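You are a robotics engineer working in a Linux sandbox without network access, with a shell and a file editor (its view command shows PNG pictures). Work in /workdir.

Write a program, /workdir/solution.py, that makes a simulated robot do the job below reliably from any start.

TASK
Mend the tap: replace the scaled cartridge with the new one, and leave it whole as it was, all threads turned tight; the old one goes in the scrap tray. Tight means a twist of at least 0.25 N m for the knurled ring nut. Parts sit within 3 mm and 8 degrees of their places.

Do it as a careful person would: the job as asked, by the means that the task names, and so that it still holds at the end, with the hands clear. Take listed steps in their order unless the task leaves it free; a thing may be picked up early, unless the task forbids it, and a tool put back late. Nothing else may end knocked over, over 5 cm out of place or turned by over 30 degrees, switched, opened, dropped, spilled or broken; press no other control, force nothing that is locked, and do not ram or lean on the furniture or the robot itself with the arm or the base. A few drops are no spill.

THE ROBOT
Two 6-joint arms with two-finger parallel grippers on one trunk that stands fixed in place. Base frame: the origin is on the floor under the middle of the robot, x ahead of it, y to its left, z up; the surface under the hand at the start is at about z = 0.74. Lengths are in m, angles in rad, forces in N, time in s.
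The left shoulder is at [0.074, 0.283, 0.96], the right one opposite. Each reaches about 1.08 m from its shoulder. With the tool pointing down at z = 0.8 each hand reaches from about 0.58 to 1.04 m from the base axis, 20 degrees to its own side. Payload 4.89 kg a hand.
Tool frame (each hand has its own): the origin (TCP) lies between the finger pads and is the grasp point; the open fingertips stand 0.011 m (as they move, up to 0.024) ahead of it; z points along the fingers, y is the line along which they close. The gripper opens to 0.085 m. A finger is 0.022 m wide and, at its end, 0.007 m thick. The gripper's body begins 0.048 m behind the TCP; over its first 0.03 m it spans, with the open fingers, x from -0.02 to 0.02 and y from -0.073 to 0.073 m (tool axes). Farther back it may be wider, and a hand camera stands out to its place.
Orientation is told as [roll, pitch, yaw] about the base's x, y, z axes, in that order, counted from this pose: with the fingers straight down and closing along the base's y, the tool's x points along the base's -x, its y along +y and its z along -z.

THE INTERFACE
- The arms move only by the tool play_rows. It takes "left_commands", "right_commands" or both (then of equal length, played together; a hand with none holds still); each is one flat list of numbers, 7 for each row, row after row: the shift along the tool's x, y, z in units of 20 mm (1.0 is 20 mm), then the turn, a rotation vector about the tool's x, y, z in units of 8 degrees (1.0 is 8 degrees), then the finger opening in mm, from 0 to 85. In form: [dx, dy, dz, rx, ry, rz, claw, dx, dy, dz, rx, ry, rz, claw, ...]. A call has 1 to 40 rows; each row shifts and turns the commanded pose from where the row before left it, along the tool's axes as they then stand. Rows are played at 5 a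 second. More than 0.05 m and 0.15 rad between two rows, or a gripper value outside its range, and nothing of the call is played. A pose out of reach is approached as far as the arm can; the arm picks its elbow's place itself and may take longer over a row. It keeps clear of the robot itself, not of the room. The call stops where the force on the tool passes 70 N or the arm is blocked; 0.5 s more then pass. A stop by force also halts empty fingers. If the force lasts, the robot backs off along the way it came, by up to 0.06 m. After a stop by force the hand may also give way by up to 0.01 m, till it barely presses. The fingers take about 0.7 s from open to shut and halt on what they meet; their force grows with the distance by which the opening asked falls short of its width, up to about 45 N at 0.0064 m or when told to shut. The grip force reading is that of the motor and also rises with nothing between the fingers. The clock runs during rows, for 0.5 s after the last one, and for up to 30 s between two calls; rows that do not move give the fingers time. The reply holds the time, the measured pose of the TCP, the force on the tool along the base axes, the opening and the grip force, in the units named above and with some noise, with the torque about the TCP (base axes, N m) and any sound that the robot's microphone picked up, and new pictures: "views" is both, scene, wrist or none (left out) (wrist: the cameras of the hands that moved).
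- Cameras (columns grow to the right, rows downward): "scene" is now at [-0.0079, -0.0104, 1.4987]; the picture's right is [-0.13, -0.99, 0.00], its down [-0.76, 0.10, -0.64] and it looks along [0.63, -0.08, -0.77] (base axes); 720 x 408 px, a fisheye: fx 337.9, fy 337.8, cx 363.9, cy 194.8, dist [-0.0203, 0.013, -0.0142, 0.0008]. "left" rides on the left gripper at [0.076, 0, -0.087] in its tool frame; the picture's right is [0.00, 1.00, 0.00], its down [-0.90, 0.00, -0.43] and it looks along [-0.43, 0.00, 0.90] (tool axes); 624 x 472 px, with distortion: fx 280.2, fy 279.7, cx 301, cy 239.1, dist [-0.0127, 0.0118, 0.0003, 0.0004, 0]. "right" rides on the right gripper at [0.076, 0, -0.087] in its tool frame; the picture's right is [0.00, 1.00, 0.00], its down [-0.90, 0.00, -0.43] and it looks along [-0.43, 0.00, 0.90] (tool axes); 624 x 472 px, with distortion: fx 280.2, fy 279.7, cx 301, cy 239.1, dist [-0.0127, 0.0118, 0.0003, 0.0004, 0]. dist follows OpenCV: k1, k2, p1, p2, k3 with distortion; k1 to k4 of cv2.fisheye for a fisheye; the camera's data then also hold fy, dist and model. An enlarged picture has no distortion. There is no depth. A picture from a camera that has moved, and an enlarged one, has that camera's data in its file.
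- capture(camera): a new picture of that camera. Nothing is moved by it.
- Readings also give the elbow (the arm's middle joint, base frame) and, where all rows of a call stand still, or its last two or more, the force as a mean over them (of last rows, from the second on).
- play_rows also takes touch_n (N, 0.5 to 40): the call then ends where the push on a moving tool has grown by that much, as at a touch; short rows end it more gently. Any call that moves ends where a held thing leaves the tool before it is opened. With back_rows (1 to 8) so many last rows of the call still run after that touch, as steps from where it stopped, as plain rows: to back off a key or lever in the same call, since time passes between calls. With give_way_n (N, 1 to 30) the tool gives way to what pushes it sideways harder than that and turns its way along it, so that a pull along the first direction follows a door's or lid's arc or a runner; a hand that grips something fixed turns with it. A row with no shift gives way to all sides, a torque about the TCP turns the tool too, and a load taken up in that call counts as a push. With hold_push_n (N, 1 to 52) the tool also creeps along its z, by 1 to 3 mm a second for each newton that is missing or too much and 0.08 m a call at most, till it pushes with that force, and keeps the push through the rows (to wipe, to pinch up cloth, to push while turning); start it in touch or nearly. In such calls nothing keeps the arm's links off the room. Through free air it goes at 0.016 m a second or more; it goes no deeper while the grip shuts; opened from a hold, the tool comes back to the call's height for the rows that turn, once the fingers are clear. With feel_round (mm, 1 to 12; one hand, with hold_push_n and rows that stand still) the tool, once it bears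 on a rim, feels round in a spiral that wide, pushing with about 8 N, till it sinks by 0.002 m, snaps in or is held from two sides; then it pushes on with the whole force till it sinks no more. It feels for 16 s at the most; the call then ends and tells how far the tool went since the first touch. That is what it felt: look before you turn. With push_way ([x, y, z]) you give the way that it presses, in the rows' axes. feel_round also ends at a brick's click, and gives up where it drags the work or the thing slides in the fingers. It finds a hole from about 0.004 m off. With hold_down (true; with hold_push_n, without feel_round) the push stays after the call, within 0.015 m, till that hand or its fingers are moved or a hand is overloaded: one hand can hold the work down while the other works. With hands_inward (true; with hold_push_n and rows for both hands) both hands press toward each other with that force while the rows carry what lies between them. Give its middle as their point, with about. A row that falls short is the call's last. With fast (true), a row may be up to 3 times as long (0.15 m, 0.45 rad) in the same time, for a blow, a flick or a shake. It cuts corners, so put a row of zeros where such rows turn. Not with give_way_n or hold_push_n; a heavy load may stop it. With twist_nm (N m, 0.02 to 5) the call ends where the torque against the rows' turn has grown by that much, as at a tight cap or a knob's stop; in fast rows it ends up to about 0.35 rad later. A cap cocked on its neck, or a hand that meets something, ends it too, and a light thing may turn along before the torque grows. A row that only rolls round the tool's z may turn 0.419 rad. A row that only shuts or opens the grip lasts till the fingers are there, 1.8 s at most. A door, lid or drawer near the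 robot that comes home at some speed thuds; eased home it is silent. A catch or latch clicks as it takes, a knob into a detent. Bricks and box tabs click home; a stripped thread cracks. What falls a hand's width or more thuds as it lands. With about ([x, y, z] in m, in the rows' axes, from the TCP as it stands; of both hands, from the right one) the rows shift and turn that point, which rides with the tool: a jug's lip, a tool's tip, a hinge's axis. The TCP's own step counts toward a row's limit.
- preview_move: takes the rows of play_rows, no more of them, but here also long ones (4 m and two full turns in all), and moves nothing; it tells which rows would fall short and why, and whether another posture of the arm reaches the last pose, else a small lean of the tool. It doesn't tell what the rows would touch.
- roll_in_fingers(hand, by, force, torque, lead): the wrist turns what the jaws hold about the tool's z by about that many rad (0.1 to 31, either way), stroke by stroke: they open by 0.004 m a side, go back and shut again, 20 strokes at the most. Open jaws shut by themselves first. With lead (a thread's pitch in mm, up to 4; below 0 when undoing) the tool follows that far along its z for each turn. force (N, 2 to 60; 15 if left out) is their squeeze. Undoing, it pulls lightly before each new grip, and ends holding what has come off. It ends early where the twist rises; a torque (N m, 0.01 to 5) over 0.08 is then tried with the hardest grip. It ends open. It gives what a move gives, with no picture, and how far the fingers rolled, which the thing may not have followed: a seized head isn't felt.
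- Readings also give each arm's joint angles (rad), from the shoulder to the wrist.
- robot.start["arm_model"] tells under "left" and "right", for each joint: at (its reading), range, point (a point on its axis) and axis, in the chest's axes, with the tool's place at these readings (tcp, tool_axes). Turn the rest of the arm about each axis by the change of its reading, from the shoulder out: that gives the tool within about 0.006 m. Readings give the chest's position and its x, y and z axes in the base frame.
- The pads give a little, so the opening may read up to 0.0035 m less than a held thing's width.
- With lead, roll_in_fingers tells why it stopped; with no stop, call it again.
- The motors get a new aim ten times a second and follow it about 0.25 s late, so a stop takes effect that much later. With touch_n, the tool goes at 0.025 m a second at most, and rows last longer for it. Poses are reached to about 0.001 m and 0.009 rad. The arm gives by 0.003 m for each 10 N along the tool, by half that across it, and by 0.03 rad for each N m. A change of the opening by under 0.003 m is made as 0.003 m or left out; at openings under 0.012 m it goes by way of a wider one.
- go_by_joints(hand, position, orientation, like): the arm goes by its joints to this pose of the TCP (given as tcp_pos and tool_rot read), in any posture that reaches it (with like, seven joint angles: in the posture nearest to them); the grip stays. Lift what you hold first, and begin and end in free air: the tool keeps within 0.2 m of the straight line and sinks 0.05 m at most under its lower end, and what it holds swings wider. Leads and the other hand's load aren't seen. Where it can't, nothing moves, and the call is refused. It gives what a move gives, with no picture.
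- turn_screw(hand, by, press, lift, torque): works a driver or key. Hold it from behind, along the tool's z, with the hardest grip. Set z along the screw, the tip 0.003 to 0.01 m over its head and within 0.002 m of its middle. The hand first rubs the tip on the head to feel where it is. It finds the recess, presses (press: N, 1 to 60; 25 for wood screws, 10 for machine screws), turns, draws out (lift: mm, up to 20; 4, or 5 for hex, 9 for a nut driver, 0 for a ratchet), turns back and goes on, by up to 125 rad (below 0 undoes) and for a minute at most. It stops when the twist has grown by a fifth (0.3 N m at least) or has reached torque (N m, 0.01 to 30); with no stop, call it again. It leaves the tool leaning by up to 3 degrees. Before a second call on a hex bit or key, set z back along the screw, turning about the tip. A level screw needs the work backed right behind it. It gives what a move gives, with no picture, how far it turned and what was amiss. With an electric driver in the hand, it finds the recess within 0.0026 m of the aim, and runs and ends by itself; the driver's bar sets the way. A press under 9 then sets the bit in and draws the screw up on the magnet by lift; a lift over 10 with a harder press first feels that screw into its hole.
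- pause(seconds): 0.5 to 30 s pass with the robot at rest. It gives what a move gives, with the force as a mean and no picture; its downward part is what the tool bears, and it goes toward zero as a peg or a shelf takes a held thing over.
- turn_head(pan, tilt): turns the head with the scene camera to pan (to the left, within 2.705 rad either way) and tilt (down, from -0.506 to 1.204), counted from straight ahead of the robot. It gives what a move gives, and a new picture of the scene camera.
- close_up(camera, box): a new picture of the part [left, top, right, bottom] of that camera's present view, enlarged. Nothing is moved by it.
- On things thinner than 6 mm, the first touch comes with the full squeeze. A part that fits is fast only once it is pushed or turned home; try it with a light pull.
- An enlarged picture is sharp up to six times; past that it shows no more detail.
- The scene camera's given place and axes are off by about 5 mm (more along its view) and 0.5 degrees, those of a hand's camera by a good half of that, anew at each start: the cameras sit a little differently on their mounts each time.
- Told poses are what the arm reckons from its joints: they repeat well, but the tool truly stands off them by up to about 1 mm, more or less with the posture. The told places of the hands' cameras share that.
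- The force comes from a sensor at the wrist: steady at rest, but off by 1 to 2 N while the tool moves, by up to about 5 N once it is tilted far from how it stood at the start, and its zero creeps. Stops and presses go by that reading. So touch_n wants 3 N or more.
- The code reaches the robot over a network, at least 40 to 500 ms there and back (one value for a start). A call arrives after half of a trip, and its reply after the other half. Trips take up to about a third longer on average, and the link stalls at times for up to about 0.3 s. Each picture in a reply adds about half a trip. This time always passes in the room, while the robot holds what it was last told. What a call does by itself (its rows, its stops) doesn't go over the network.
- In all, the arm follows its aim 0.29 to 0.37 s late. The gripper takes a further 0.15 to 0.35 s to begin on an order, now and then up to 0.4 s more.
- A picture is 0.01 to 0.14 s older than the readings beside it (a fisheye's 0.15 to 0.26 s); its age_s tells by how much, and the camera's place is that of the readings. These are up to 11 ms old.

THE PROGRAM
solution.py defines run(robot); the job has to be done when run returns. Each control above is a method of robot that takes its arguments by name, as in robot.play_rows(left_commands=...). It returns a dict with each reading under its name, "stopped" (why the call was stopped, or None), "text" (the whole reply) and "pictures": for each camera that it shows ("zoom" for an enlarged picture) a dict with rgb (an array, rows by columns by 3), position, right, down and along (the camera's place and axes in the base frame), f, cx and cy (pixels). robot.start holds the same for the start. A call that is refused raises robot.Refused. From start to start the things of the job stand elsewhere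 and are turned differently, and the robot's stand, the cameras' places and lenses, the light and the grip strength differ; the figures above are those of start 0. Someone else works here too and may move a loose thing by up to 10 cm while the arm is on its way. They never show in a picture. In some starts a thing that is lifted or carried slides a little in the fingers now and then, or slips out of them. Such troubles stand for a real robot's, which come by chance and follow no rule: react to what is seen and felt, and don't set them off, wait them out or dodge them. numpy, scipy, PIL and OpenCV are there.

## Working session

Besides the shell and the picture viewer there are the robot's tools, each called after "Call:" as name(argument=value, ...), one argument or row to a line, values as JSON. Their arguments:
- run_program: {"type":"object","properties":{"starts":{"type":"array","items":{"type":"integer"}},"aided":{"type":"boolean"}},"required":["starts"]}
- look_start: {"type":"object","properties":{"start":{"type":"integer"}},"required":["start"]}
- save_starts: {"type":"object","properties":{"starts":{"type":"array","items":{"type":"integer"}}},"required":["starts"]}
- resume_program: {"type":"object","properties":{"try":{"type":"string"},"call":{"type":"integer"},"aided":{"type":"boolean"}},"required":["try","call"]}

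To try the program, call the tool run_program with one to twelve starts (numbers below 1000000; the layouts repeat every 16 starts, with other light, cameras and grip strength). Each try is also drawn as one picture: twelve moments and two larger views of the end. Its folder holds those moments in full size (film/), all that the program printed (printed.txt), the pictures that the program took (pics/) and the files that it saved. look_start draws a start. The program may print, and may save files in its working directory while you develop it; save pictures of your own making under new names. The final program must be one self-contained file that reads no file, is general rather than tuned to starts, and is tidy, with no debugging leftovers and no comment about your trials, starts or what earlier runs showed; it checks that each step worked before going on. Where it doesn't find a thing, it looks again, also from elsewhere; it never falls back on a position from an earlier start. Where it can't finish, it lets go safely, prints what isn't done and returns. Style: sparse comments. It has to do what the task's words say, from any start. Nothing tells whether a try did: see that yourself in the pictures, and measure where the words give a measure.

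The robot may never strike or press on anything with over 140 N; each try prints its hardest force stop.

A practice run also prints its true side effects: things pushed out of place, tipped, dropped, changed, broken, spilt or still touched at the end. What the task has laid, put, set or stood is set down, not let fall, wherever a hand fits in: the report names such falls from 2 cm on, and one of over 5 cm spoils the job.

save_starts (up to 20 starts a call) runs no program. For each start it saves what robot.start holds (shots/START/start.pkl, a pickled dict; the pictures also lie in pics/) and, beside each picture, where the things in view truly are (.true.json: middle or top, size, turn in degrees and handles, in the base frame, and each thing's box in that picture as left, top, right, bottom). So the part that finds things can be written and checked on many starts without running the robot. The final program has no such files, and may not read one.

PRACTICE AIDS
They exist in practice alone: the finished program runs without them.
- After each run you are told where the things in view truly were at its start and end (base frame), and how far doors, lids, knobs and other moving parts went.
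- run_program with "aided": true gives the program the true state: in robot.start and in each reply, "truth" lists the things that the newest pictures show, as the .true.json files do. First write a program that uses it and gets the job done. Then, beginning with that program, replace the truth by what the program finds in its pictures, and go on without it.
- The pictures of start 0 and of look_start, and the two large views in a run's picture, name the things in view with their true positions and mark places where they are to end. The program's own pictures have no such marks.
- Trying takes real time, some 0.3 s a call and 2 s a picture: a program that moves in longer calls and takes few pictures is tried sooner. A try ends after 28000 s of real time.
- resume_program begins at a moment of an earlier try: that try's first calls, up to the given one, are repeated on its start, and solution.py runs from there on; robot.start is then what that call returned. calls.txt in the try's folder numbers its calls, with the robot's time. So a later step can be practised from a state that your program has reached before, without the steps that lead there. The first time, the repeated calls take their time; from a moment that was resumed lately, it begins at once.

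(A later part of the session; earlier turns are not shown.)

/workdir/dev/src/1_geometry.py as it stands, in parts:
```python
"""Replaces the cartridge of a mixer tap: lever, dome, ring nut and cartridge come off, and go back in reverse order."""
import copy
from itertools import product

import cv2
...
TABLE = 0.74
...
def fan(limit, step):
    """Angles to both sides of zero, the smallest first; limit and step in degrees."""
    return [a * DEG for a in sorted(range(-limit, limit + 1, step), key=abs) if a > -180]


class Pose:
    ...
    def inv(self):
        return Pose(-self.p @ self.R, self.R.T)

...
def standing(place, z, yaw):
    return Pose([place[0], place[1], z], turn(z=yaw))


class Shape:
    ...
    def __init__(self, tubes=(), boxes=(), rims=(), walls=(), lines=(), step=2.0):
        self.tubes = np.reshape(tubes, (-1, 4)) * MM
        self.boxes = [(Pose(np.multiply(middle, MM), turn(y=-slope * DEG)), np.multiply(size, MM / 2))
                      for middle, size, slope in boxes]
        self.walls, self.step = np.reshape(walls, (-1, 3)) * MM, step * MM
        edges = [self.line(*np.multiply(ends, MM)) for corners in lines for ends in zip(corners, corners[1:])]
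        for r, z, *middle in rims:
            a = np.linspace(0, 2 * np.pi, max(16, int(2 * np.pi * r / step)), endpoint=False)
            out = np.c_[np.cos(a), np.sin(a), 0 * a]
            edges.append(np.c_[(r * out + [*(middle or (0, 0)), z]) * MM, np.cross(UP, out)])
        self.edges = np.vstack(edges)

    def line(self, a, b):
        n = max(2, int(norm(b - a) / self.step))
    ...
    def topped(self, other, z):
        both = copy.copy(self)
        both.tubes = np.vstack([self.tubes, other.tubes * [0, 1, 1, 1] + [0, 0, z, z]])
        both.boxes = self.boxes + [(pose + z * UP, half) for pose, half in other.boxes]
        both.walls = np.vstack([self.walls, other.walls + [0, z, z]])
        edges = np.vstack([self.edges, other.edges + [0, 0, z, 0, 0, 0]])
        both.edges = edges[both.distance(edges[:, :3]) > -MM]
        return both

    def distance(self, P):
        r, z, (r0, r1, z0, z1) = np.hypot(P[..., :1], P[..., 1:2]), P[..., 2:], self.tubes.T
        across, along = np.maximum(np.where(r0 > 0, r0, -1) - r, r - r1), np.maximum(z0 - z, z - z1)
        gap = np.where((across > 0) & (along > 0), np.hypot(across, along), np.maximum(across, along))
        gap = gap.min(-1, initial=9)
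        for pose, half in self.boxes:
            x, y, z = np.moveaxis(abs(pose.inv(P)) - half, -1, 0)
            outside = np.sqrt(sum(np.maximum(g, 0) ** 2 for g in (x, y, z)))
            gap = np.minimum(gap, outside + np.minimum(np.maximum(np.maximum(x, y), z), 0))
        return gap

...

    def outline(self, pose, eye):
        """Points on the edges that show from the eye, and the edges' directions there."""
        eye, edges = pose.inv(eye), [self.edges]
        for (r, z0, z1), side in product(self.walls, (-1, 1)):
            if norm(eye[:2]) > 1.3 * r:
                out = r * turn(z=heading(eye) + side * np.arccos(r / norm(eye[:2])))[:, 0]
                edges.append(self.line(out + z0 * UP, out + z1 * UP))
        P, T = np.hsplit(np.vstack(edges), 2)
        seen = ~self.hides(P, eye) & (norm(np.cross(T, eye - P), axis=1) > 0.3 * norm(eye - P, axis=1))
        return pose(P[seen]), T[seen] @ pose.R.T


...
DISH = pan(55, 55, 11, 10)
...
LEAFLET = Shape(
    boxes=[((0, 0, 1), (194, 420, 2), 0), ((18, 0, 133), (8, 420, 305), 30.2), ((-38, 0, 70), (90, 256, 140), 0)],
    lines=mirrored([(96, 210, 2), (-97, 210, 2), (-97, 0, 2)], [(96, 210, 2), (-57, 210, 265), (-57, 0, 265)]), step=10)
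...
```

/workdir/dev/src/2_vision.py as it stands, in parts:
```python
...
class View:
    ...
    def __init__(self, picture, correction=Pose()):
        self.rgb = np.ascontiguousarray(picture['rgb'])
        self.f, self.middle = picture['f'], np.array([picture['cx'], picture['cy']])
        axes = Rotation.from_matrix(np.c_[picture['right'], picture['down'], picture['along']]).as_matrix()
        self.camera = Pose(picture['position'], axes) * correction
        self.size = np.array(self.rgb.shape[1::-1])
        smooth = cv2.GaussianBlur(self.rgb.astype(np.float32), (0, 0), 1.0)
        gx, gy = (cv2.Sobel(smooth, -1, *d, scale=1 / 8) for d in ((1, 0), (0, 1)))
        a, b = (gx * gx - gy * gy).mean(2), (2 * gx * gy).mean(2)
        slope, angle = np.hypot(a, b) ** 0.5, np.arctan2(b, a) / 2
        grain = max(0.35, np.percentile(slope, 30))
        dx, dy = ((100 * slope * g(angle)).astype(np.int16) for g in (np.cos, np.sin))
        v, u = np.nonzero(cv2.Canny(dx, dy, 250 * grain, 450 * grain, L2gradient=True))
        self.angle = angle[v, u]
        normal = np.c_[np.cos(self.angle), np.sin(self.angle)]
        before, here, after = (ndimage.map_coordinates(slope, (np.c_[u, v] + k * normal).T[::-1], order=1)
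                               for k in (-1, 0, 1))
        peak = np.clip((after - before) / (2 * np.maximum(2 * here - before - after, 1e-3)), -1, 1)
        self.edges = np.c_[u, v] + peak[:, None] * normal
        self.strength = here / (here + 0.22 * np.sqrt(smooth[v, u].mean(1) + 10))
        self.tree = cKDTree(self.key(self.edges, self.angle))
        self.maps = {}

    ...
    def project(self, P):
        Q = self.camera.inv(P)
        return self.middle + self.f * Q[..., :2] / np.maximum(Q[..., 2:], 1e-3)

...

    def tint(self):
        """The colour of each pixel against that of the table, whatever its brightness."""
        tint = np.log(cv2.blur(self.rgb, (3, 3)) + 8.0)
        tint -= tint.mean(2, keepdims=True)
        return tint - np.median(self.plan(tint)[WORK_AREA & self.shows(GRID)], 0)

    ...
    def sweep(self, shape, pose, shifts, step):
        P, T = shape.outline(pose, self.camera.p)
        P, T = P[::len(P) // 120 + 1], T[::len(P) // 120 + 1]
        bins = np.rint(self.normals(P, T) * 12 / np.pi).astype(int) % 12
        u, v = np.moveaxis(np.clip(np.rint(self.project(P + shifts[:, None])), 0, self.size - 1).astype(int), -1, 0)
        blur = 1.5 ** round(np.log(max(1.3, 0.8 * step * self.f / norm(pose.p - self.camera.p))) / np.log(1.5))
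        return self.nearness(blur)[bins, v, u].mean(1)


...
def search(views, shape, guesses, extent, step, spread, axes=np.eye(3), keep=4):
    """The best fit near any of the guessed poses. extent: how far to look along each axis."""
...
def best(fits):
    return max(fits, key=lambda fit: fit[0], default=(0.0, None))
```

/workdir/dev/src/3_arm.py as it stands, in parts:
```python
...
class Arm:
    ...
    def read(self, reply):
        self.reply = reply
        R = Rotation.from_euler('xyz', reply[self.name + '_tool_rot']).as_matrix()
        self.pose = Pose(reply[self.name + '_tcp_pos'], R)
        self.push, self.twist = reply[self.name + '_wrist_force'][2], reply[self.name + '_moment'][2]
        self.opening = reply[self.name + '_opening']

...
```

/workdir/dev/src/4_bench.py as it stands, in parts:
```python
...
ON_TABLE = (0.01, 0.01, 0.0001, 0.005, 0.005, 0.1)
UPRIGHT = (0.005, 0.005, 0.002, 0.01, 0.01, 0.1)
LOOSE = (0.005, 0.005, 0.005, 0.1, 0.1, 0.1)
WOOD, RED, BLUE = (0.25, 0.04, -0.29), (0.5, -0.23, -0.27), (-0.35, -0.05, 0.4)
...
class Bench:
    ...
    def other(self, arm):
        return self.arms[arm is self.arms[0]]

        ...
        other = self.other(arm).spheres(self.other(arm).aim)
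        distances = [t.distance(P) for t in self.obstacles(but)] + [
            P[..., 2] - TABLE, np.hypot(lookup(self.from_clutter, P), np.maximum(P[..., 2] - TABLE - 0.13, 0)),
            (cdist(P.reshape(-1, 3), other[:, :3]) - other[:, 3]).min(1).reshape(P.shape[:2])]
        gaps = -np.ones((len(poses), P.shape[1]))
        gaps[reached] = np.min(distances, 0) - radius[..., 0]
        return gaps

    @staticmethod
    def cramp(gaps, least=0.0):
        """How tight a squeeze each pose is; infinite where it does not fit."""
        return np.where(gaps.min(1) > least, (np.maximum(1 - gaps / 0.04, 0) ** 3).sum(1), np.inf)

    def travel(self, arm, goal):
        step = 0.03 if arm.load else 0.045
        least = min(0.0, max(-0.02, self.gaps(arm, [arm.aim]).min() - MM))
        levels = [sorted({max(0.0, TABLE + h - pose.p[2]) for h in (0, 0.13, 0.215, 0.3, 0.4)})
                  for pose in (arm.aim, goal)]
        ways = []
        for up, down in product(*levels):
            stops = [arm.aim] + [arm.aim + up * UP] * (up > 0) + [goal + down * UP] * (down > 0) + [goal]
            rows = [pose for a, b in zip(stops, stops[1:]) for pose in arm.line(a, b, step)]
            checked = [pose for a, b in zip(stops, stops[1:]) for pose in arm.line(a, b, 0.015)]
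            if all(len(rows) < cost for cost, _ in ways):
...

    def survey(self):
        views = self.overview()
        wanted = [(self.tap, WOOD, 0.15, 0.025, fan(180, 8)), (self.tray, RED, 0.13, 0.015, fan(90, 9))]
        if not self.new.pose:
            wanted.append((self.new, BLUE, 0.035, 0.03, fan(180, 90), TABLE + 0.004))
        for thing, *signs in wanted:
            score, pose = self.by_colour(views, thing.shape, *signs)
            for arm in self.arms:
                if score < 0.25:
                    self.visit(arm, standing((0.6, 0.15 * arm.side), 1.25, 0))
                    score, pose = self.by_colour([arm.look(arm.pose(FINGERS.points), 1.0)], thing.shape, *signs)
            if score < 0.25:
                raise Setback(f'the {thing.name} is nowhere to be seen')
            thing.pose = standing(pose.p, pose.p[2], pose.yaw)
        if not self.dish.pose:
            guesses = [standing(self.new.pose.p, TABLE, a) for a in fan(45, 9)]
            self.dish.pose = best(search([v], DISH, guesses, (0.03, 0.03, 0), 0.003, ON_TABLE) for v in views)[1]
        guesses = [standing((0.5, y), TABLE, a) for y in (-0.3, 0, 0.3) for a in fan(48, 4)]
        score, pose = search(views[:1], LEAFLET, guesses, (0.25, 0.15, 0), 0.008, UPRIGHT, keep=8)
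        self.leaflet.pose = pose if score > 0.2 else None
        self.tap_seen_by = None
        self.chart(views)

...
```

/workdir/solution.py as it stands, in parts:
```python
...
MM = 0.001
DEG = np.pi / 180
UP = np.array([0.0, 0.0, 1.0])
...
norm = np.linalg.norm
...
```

View /workdir/tmp/m.png

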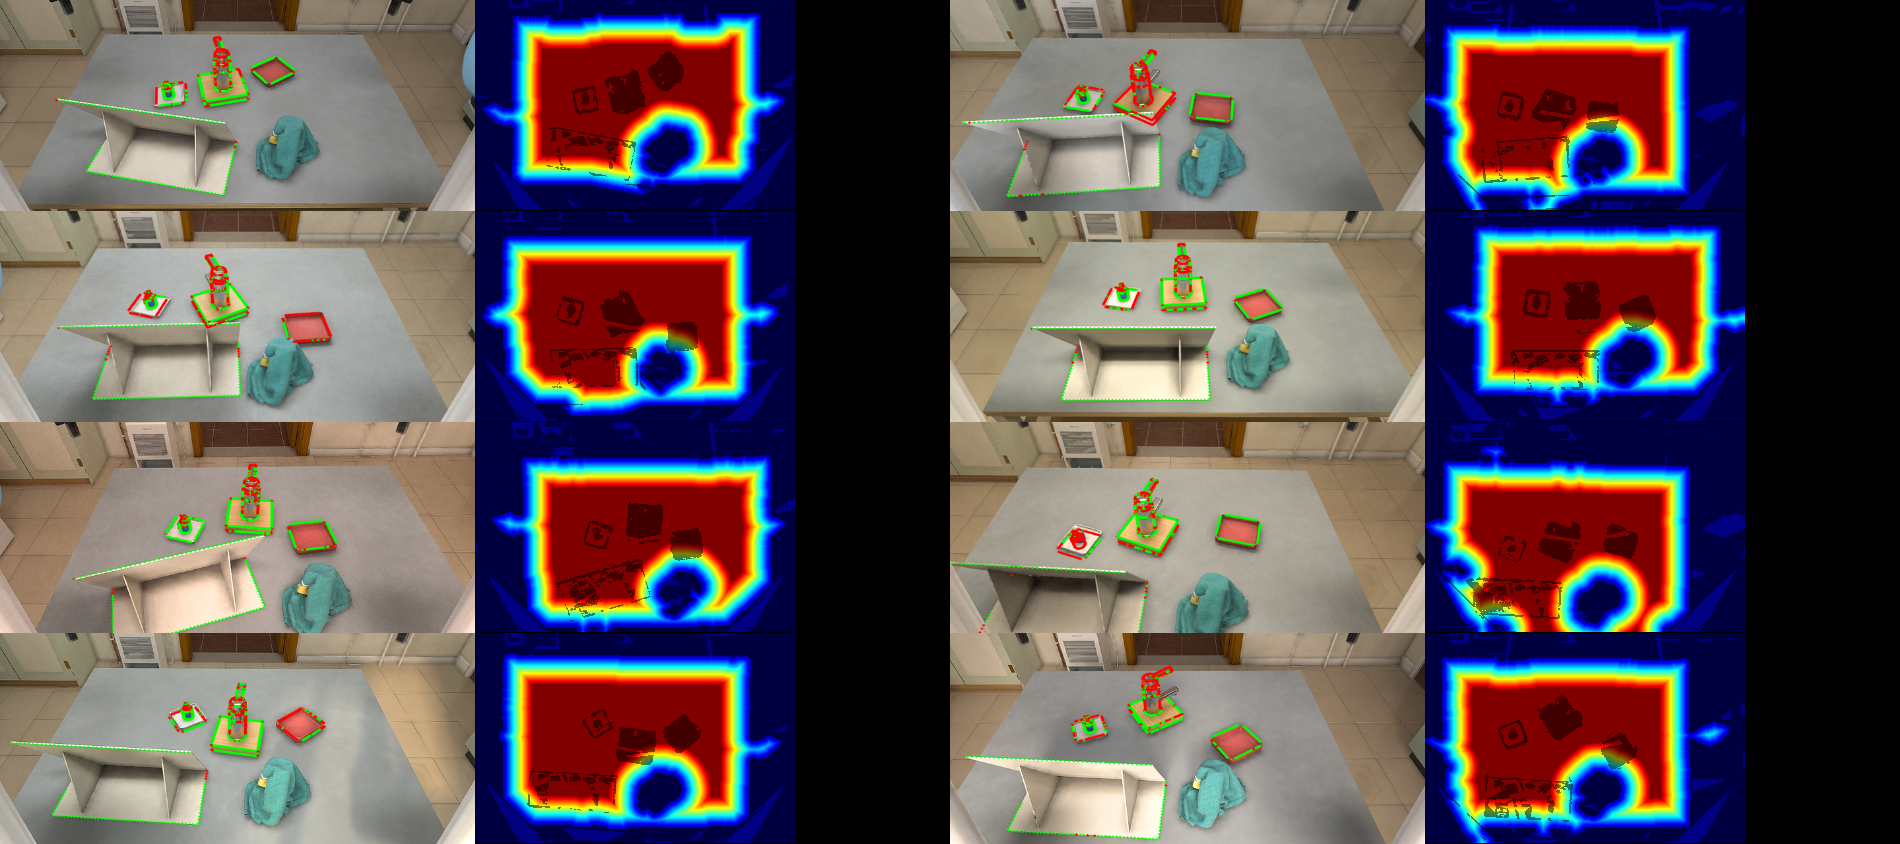

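```bash
cd /workdir/dev/src && python - <<'EOF'
def sub(f,a,b):
    s=open(f).read(); assert s.count(a)==1,(f,a,s.count(a)); open(f,'w').write(s.replace(a,b))
sub('1_geometry.py',"def outline(self, pose, eye):","def outline(self, pose, eye, most=2000):")
sub('1_geometry.py',"        P, T = np.hsplit(np.vstack(edges), 2)\n","        edges = np.vstack(edges)\n        P, T = np.hsplit(edges[::len(edges) // most + 1], 2)\n")
sub('1_geometry.py',"import copy\n","import copy\nfrom functools import cached_property\n")
sub('2_vision.py',"""        P, T = shape.outline(pose, self.camera.p)
        P, T = P[::len(P) // 120 + 1], T[::len(P) // 120 + 1]
""","""        P, T = shape.outline(pose, self.camera.p, 200)
""")
sub('2_vision.py',"""        u, v = np.moveaxis(np.clip(np.rint(self.project(P + shifts[:, None])), 0, self.size - 1).astype(int), -1, 0)
""","""        *across, depth = np.float32(self.camera.inv(P).T)[:, None] + np.float32(shifts @ self.camera.R).T[..., None]
        u, v = (np.clip(a * (self.f / depth) + float(c + 0.5), 0, int(n - 1)).astype(np.int32)
                for a, c, n in zip(across, self.middle, self.size))
""")
sub('2_vision.py',"    def tint(self):","    @cached_property\n    def tint(self):")
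sub('2_vision.py',"tint = np.log(cv2.blur(self.rgb, (3, 3)) + 8.0)","tint = np.log(cv2.blur(self.rgb, (3, 3)) + np.float32(8))")
sub('2_vision.py',"self.f, self.middle = picture['f'], ","self.f, self.middle = float(picture['f']), ")
s=open('4_bench.py').read().replace('tint()','tint'); open('4_bench.py','w').write(s)
sub('4_bench.py',"""            thing.pose = standing(pose.p, pose.p[2], pose.yaw)
        if not self.dish.pose:
            guesses = [standing(self.new.pose.p, TABLE, a) for a in fan(45, 9)]
            self.dish.pose = best(search([v], DISH, guesses, (0.03, 0.03, 0), 0.003, ON_TABLE) for v in views)[1]
""","""            thing.pose = self.by_hands(views, thing.shape, [pose])
        if not self.dish.pose:
            self.dish.pose = self.by_hands(views, DISH, [standing(self.new.pose.p, TABLE, a) for a in fan(45, 9)])
""")
sub('4_bench.py',"self.leaflet.pose = pose if score > 0.2 else None","self.leaflet.pose = self.by_hands(views, LEAFLET, [pose]) if score > 0.35 else None")
sub('4_bench.py',"""    def survey(self):""","""    @staticmethod
    def by_hands(views, shape, guesses):
        \"\"\"The pose as the hands' cameras see it, which is truer than from the head; else the first guess.\"\"\"
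        score, pose = best(search([view], shape, guesses, (0.036, 0.036, 0), 0.003, ON_TABLE) for view in views[1:])
        pose = pose if score > 0.25 else guesses[0]
        return standing(pose.p, pose.p[2], pose.yaw)

    def survey(self):""")
sub('4_bench.py',"(0.25, 0.15, 0), 0.008, UPRIGHT, keep=8)","(0.25, 0.15, 0), 0.008, ON_TABLE, keep=8)")
sub('4_bench.py',"UPRIGHT = (0.005, 0.005, 0.002, 0.01, 0.01, 0.1)\n","")
EOF
cd /workdir && python -m cProfile -s tottime dev/h2.py | head -36
```

```text
    0.38    0.74    0.41         1917199 function calls (1890456 primitive calls) in 9.194 seconds

   Ordered by: internal time

   ncalls  tottime  percall  cumtime  percall filename:lineno(function)
     1068    2.750    0.003    3.998    0.004 <string>:117(distance)
      711    1.199    0.002    3.644    0.005 <string>:295(sweep)
    15257    0.698    0.000    0.698    0.000 {method 'reduce' of 'numpy.ufunc' objects}
     1044    0.613    0.001    0.915    0.001 <string>:275(match)
    16526    0.467    0.000    0.469    0.000 <string>:50(__call__)
    19680    0.240    0.000    0.240    0.000 <string>:124(<genexpr>)
     1059    0.238    0.000    4.209    0.004 <string>:128(hides)
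       99    0.220    0.002    0.220    0.002 {distanceTransform}
     2133    0.157    0.000    0.205    0.000 <string>:299(<genexpr>)
      711    0.137    0.000    0.390    0.001 <string>:287(nearness)
     1059    0.126    0.000    4.938    0.005 <string>:133(outline)
    32798    0.120    0.000    0.296    0.000 _linalg.py:2623(norm)
     9831    0.118    0.000    0.154    0.000 _index_tricks_impl.py:344(__getitem__)
     5289    0.082    0.000    0.138    0.000 <string>:245(project)
      116    0.080    0.001    4.388    0.038 <string>:305(settle)
     6636    0.075    0.000    0.300    0.000 <string>:100(line)
     8337    0.074    0.000    0.074    0.000 {Rodrigues}
    28853    0.068    0.000    0.102    0.000 numeric.py:1420(normalize_axis_tuple)
     3168    0.061    0.000    0.172    0.000 numeric.py:1556(cross)
    67/64    0.054    0.001    0.058    0.001 {built-in method _imp.create_dynamic}
5634/2275    0.053    0.000    4.026    0.002 {built-in method builtins.sum}
    13376    0.052    0.000    0.068    0.000 <string>:59(inv)
      380    0.050    0.000    0.050    0.000 {built-in method marshal.loads}
    14425    0.048    0.000    0.175    0.000 numeric.py:1482(moveaxis)
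     5075    0.044    0.000    0.044    0.000 {built-in method builtins.abs}
        3    0.041    0.014    0.155    0.052 <string>:218(__init__)
       12    0.037    0.003    0.189    0.016 <string>:608(<genexpr>)
    10273    0.036    0.000    0.036    0.000 {method 'astype' of 'numpy.ndarray' objects}
     6636    0.034    0.000    0.059    0.000 _shape_base_impl.py:1211(tile)
    74537    0.032    0.000    0.032    0.000 {built-in method numpy.array}
     1526    0.028    0.000    0.028    0.000 _methods.py:98(_clip)
```

```bash
cd /workdir/dev/src && cat > /workdir/dev/sub.py <<'EOF'
def sub(f,a,b):
    import glob
    f=glob.glob(f'/workdir/dev/src/{f}*')[0]
    s=open(f).read(); assert s.count(a)==1,(f,a,s.count(a)); open(f,'w').write(s.replace(a,b))
def between(f,a,b,new):
    import glob
    f=glob.glob(f'/workdir/dev/src/{f}*')[0]
    s=open(f).read(); assert s.count(a)==1,(f,a,s.count(a)); i=s.index(a); j=s.index(b,i+1) if b else len(s); open(f,'w').write(s[:i]+new+s[j:])
EOF
PYTHONPATH=/workdir/dev python - <<'EOF'
from sub import *
between(1,"        self.boxes = [(Pose(np.mul","        self.walls, self.step","""        self.boxes = np.reshape([np.hstack(box) for box in boxes], (-1, 7)) * ([MM] * 3 + [MM / 2] * 3 + [DEG])
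""")
sub(1,"both.boxes = self.boxes + [(pose + z * UP, half) for pose, half in other.boxes]","both.boxes = np.vstack([self.boxes, other.boxes + [0, 0, z, 0, 0, 0, 0]])")
between(1,"    def distance(self, P):","    def outline(","""    def beyond(self, P):
        \"\"\"For each tube and box, how far the points lie beyond its faces.\"\"\"
        x, y, z = np.moveaxis(P, -1, 0).astype(np.float32, order='C')
        r = np.sqrt(x * x + y * y)
        for r0, r1, z0, z1 in self.tubes.tolist():
            yield np.array([np.maximum((r0 or -1) - r, r - r1), np.maximum(z0 - z, z - z1)])
        for x0, y0, z0, dx, dy, dz, slope in np.float32(self.boxes):
            c, s, u, w = np.cos(slope), np.sin(slope), x - x0, z - z0
            yield np.array([abs(c * u + s * w) - dx, abs(y - y0) - dy, abs(c * w - s * u) - dz])

    def distance(self, P):
        return np.min([norm(np.maximum(g, 0), axis=0) + np.minimum(g.max(0), 0) for g in self.beyond(P)], 0)

    def hides(self, P, eye):
        rays = (eye - P) / norm(eye - P, axis=1)[:, None]
        reach = np.arange(1, 30) ** 1.3 * self.step / 2
        return np.min([g.max(0) for g in self.beyond(P + reach[:, None, None] * rays)], (0, 1)) < -0.2 * self.step

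""")
EOF
cd /workdir && sed -i 's/UPRIGHT/ON_TABLE/' dev/h2.py && python dev/h2.py
```

```text
    0.38    0.74    0.41 leaf 0.66 15 4.3 [-1.68  0.14  0.38] [  2.32  -2.96 -90.32] [-2.67  2.78 -0.23] [-0.83  1.5   0.35]
    0.33    0.63    0.38 leaf 0.66 8 4.6 [ 0.   -4.68  0.11] [-0.72 -2.37 90.91] [ 0.39 -2.57 95.36] [-3.23  3.04  0.37]
    0.34    0.77    0.35 leaf 0.56 0 4.5 [ 3.58 -0.49  1.4 ] [ -3.63  -3.01 -89.56] [ 0.86  1.77 70.2 ] [ 2.81 -0.17  0.04]
    0.41    0.79    0.38 leaf 0.76 1 4.7 [ 3.71 -4.79  0.9 ] [ -1.63  -4.82 -90.  ] [ 1.67 -1.16 10.34] [ 1.22 -2.06  0.04]
    0.38    0.72    0.37 leaf 0.64 18 4.5 [ 1.92 -1.12 -2.19] [ -0.39  -5.43 -90.13] [ -4.58  -9.34 124.98] [ 2.55 -2.73  0.13]
    0.41    0.76    0.51 leaf 0.25 3 4.1 [-0.45 -1.38 -0.46] [-0.02 -1.42 90.01] [  0.08   0.56 108.48] [3.18 5.79 0.03]
    0.45    0.69    0.39 leaf 0.47 4 4.7 [16.77 -0.36 -0.22] [ -0.41  -5.6  -90.88] [-4.74  2.48 23.57] [2.27 0.8  0.41]
    0.47    0.73    0.42 leaf 0.35 5 4.7 [ 3.6  -0.67 -0.14] [  0.4   -0.1  -89.69] [2.54 2.24 1.53] [-1.26  5.   -0.9 ]
```

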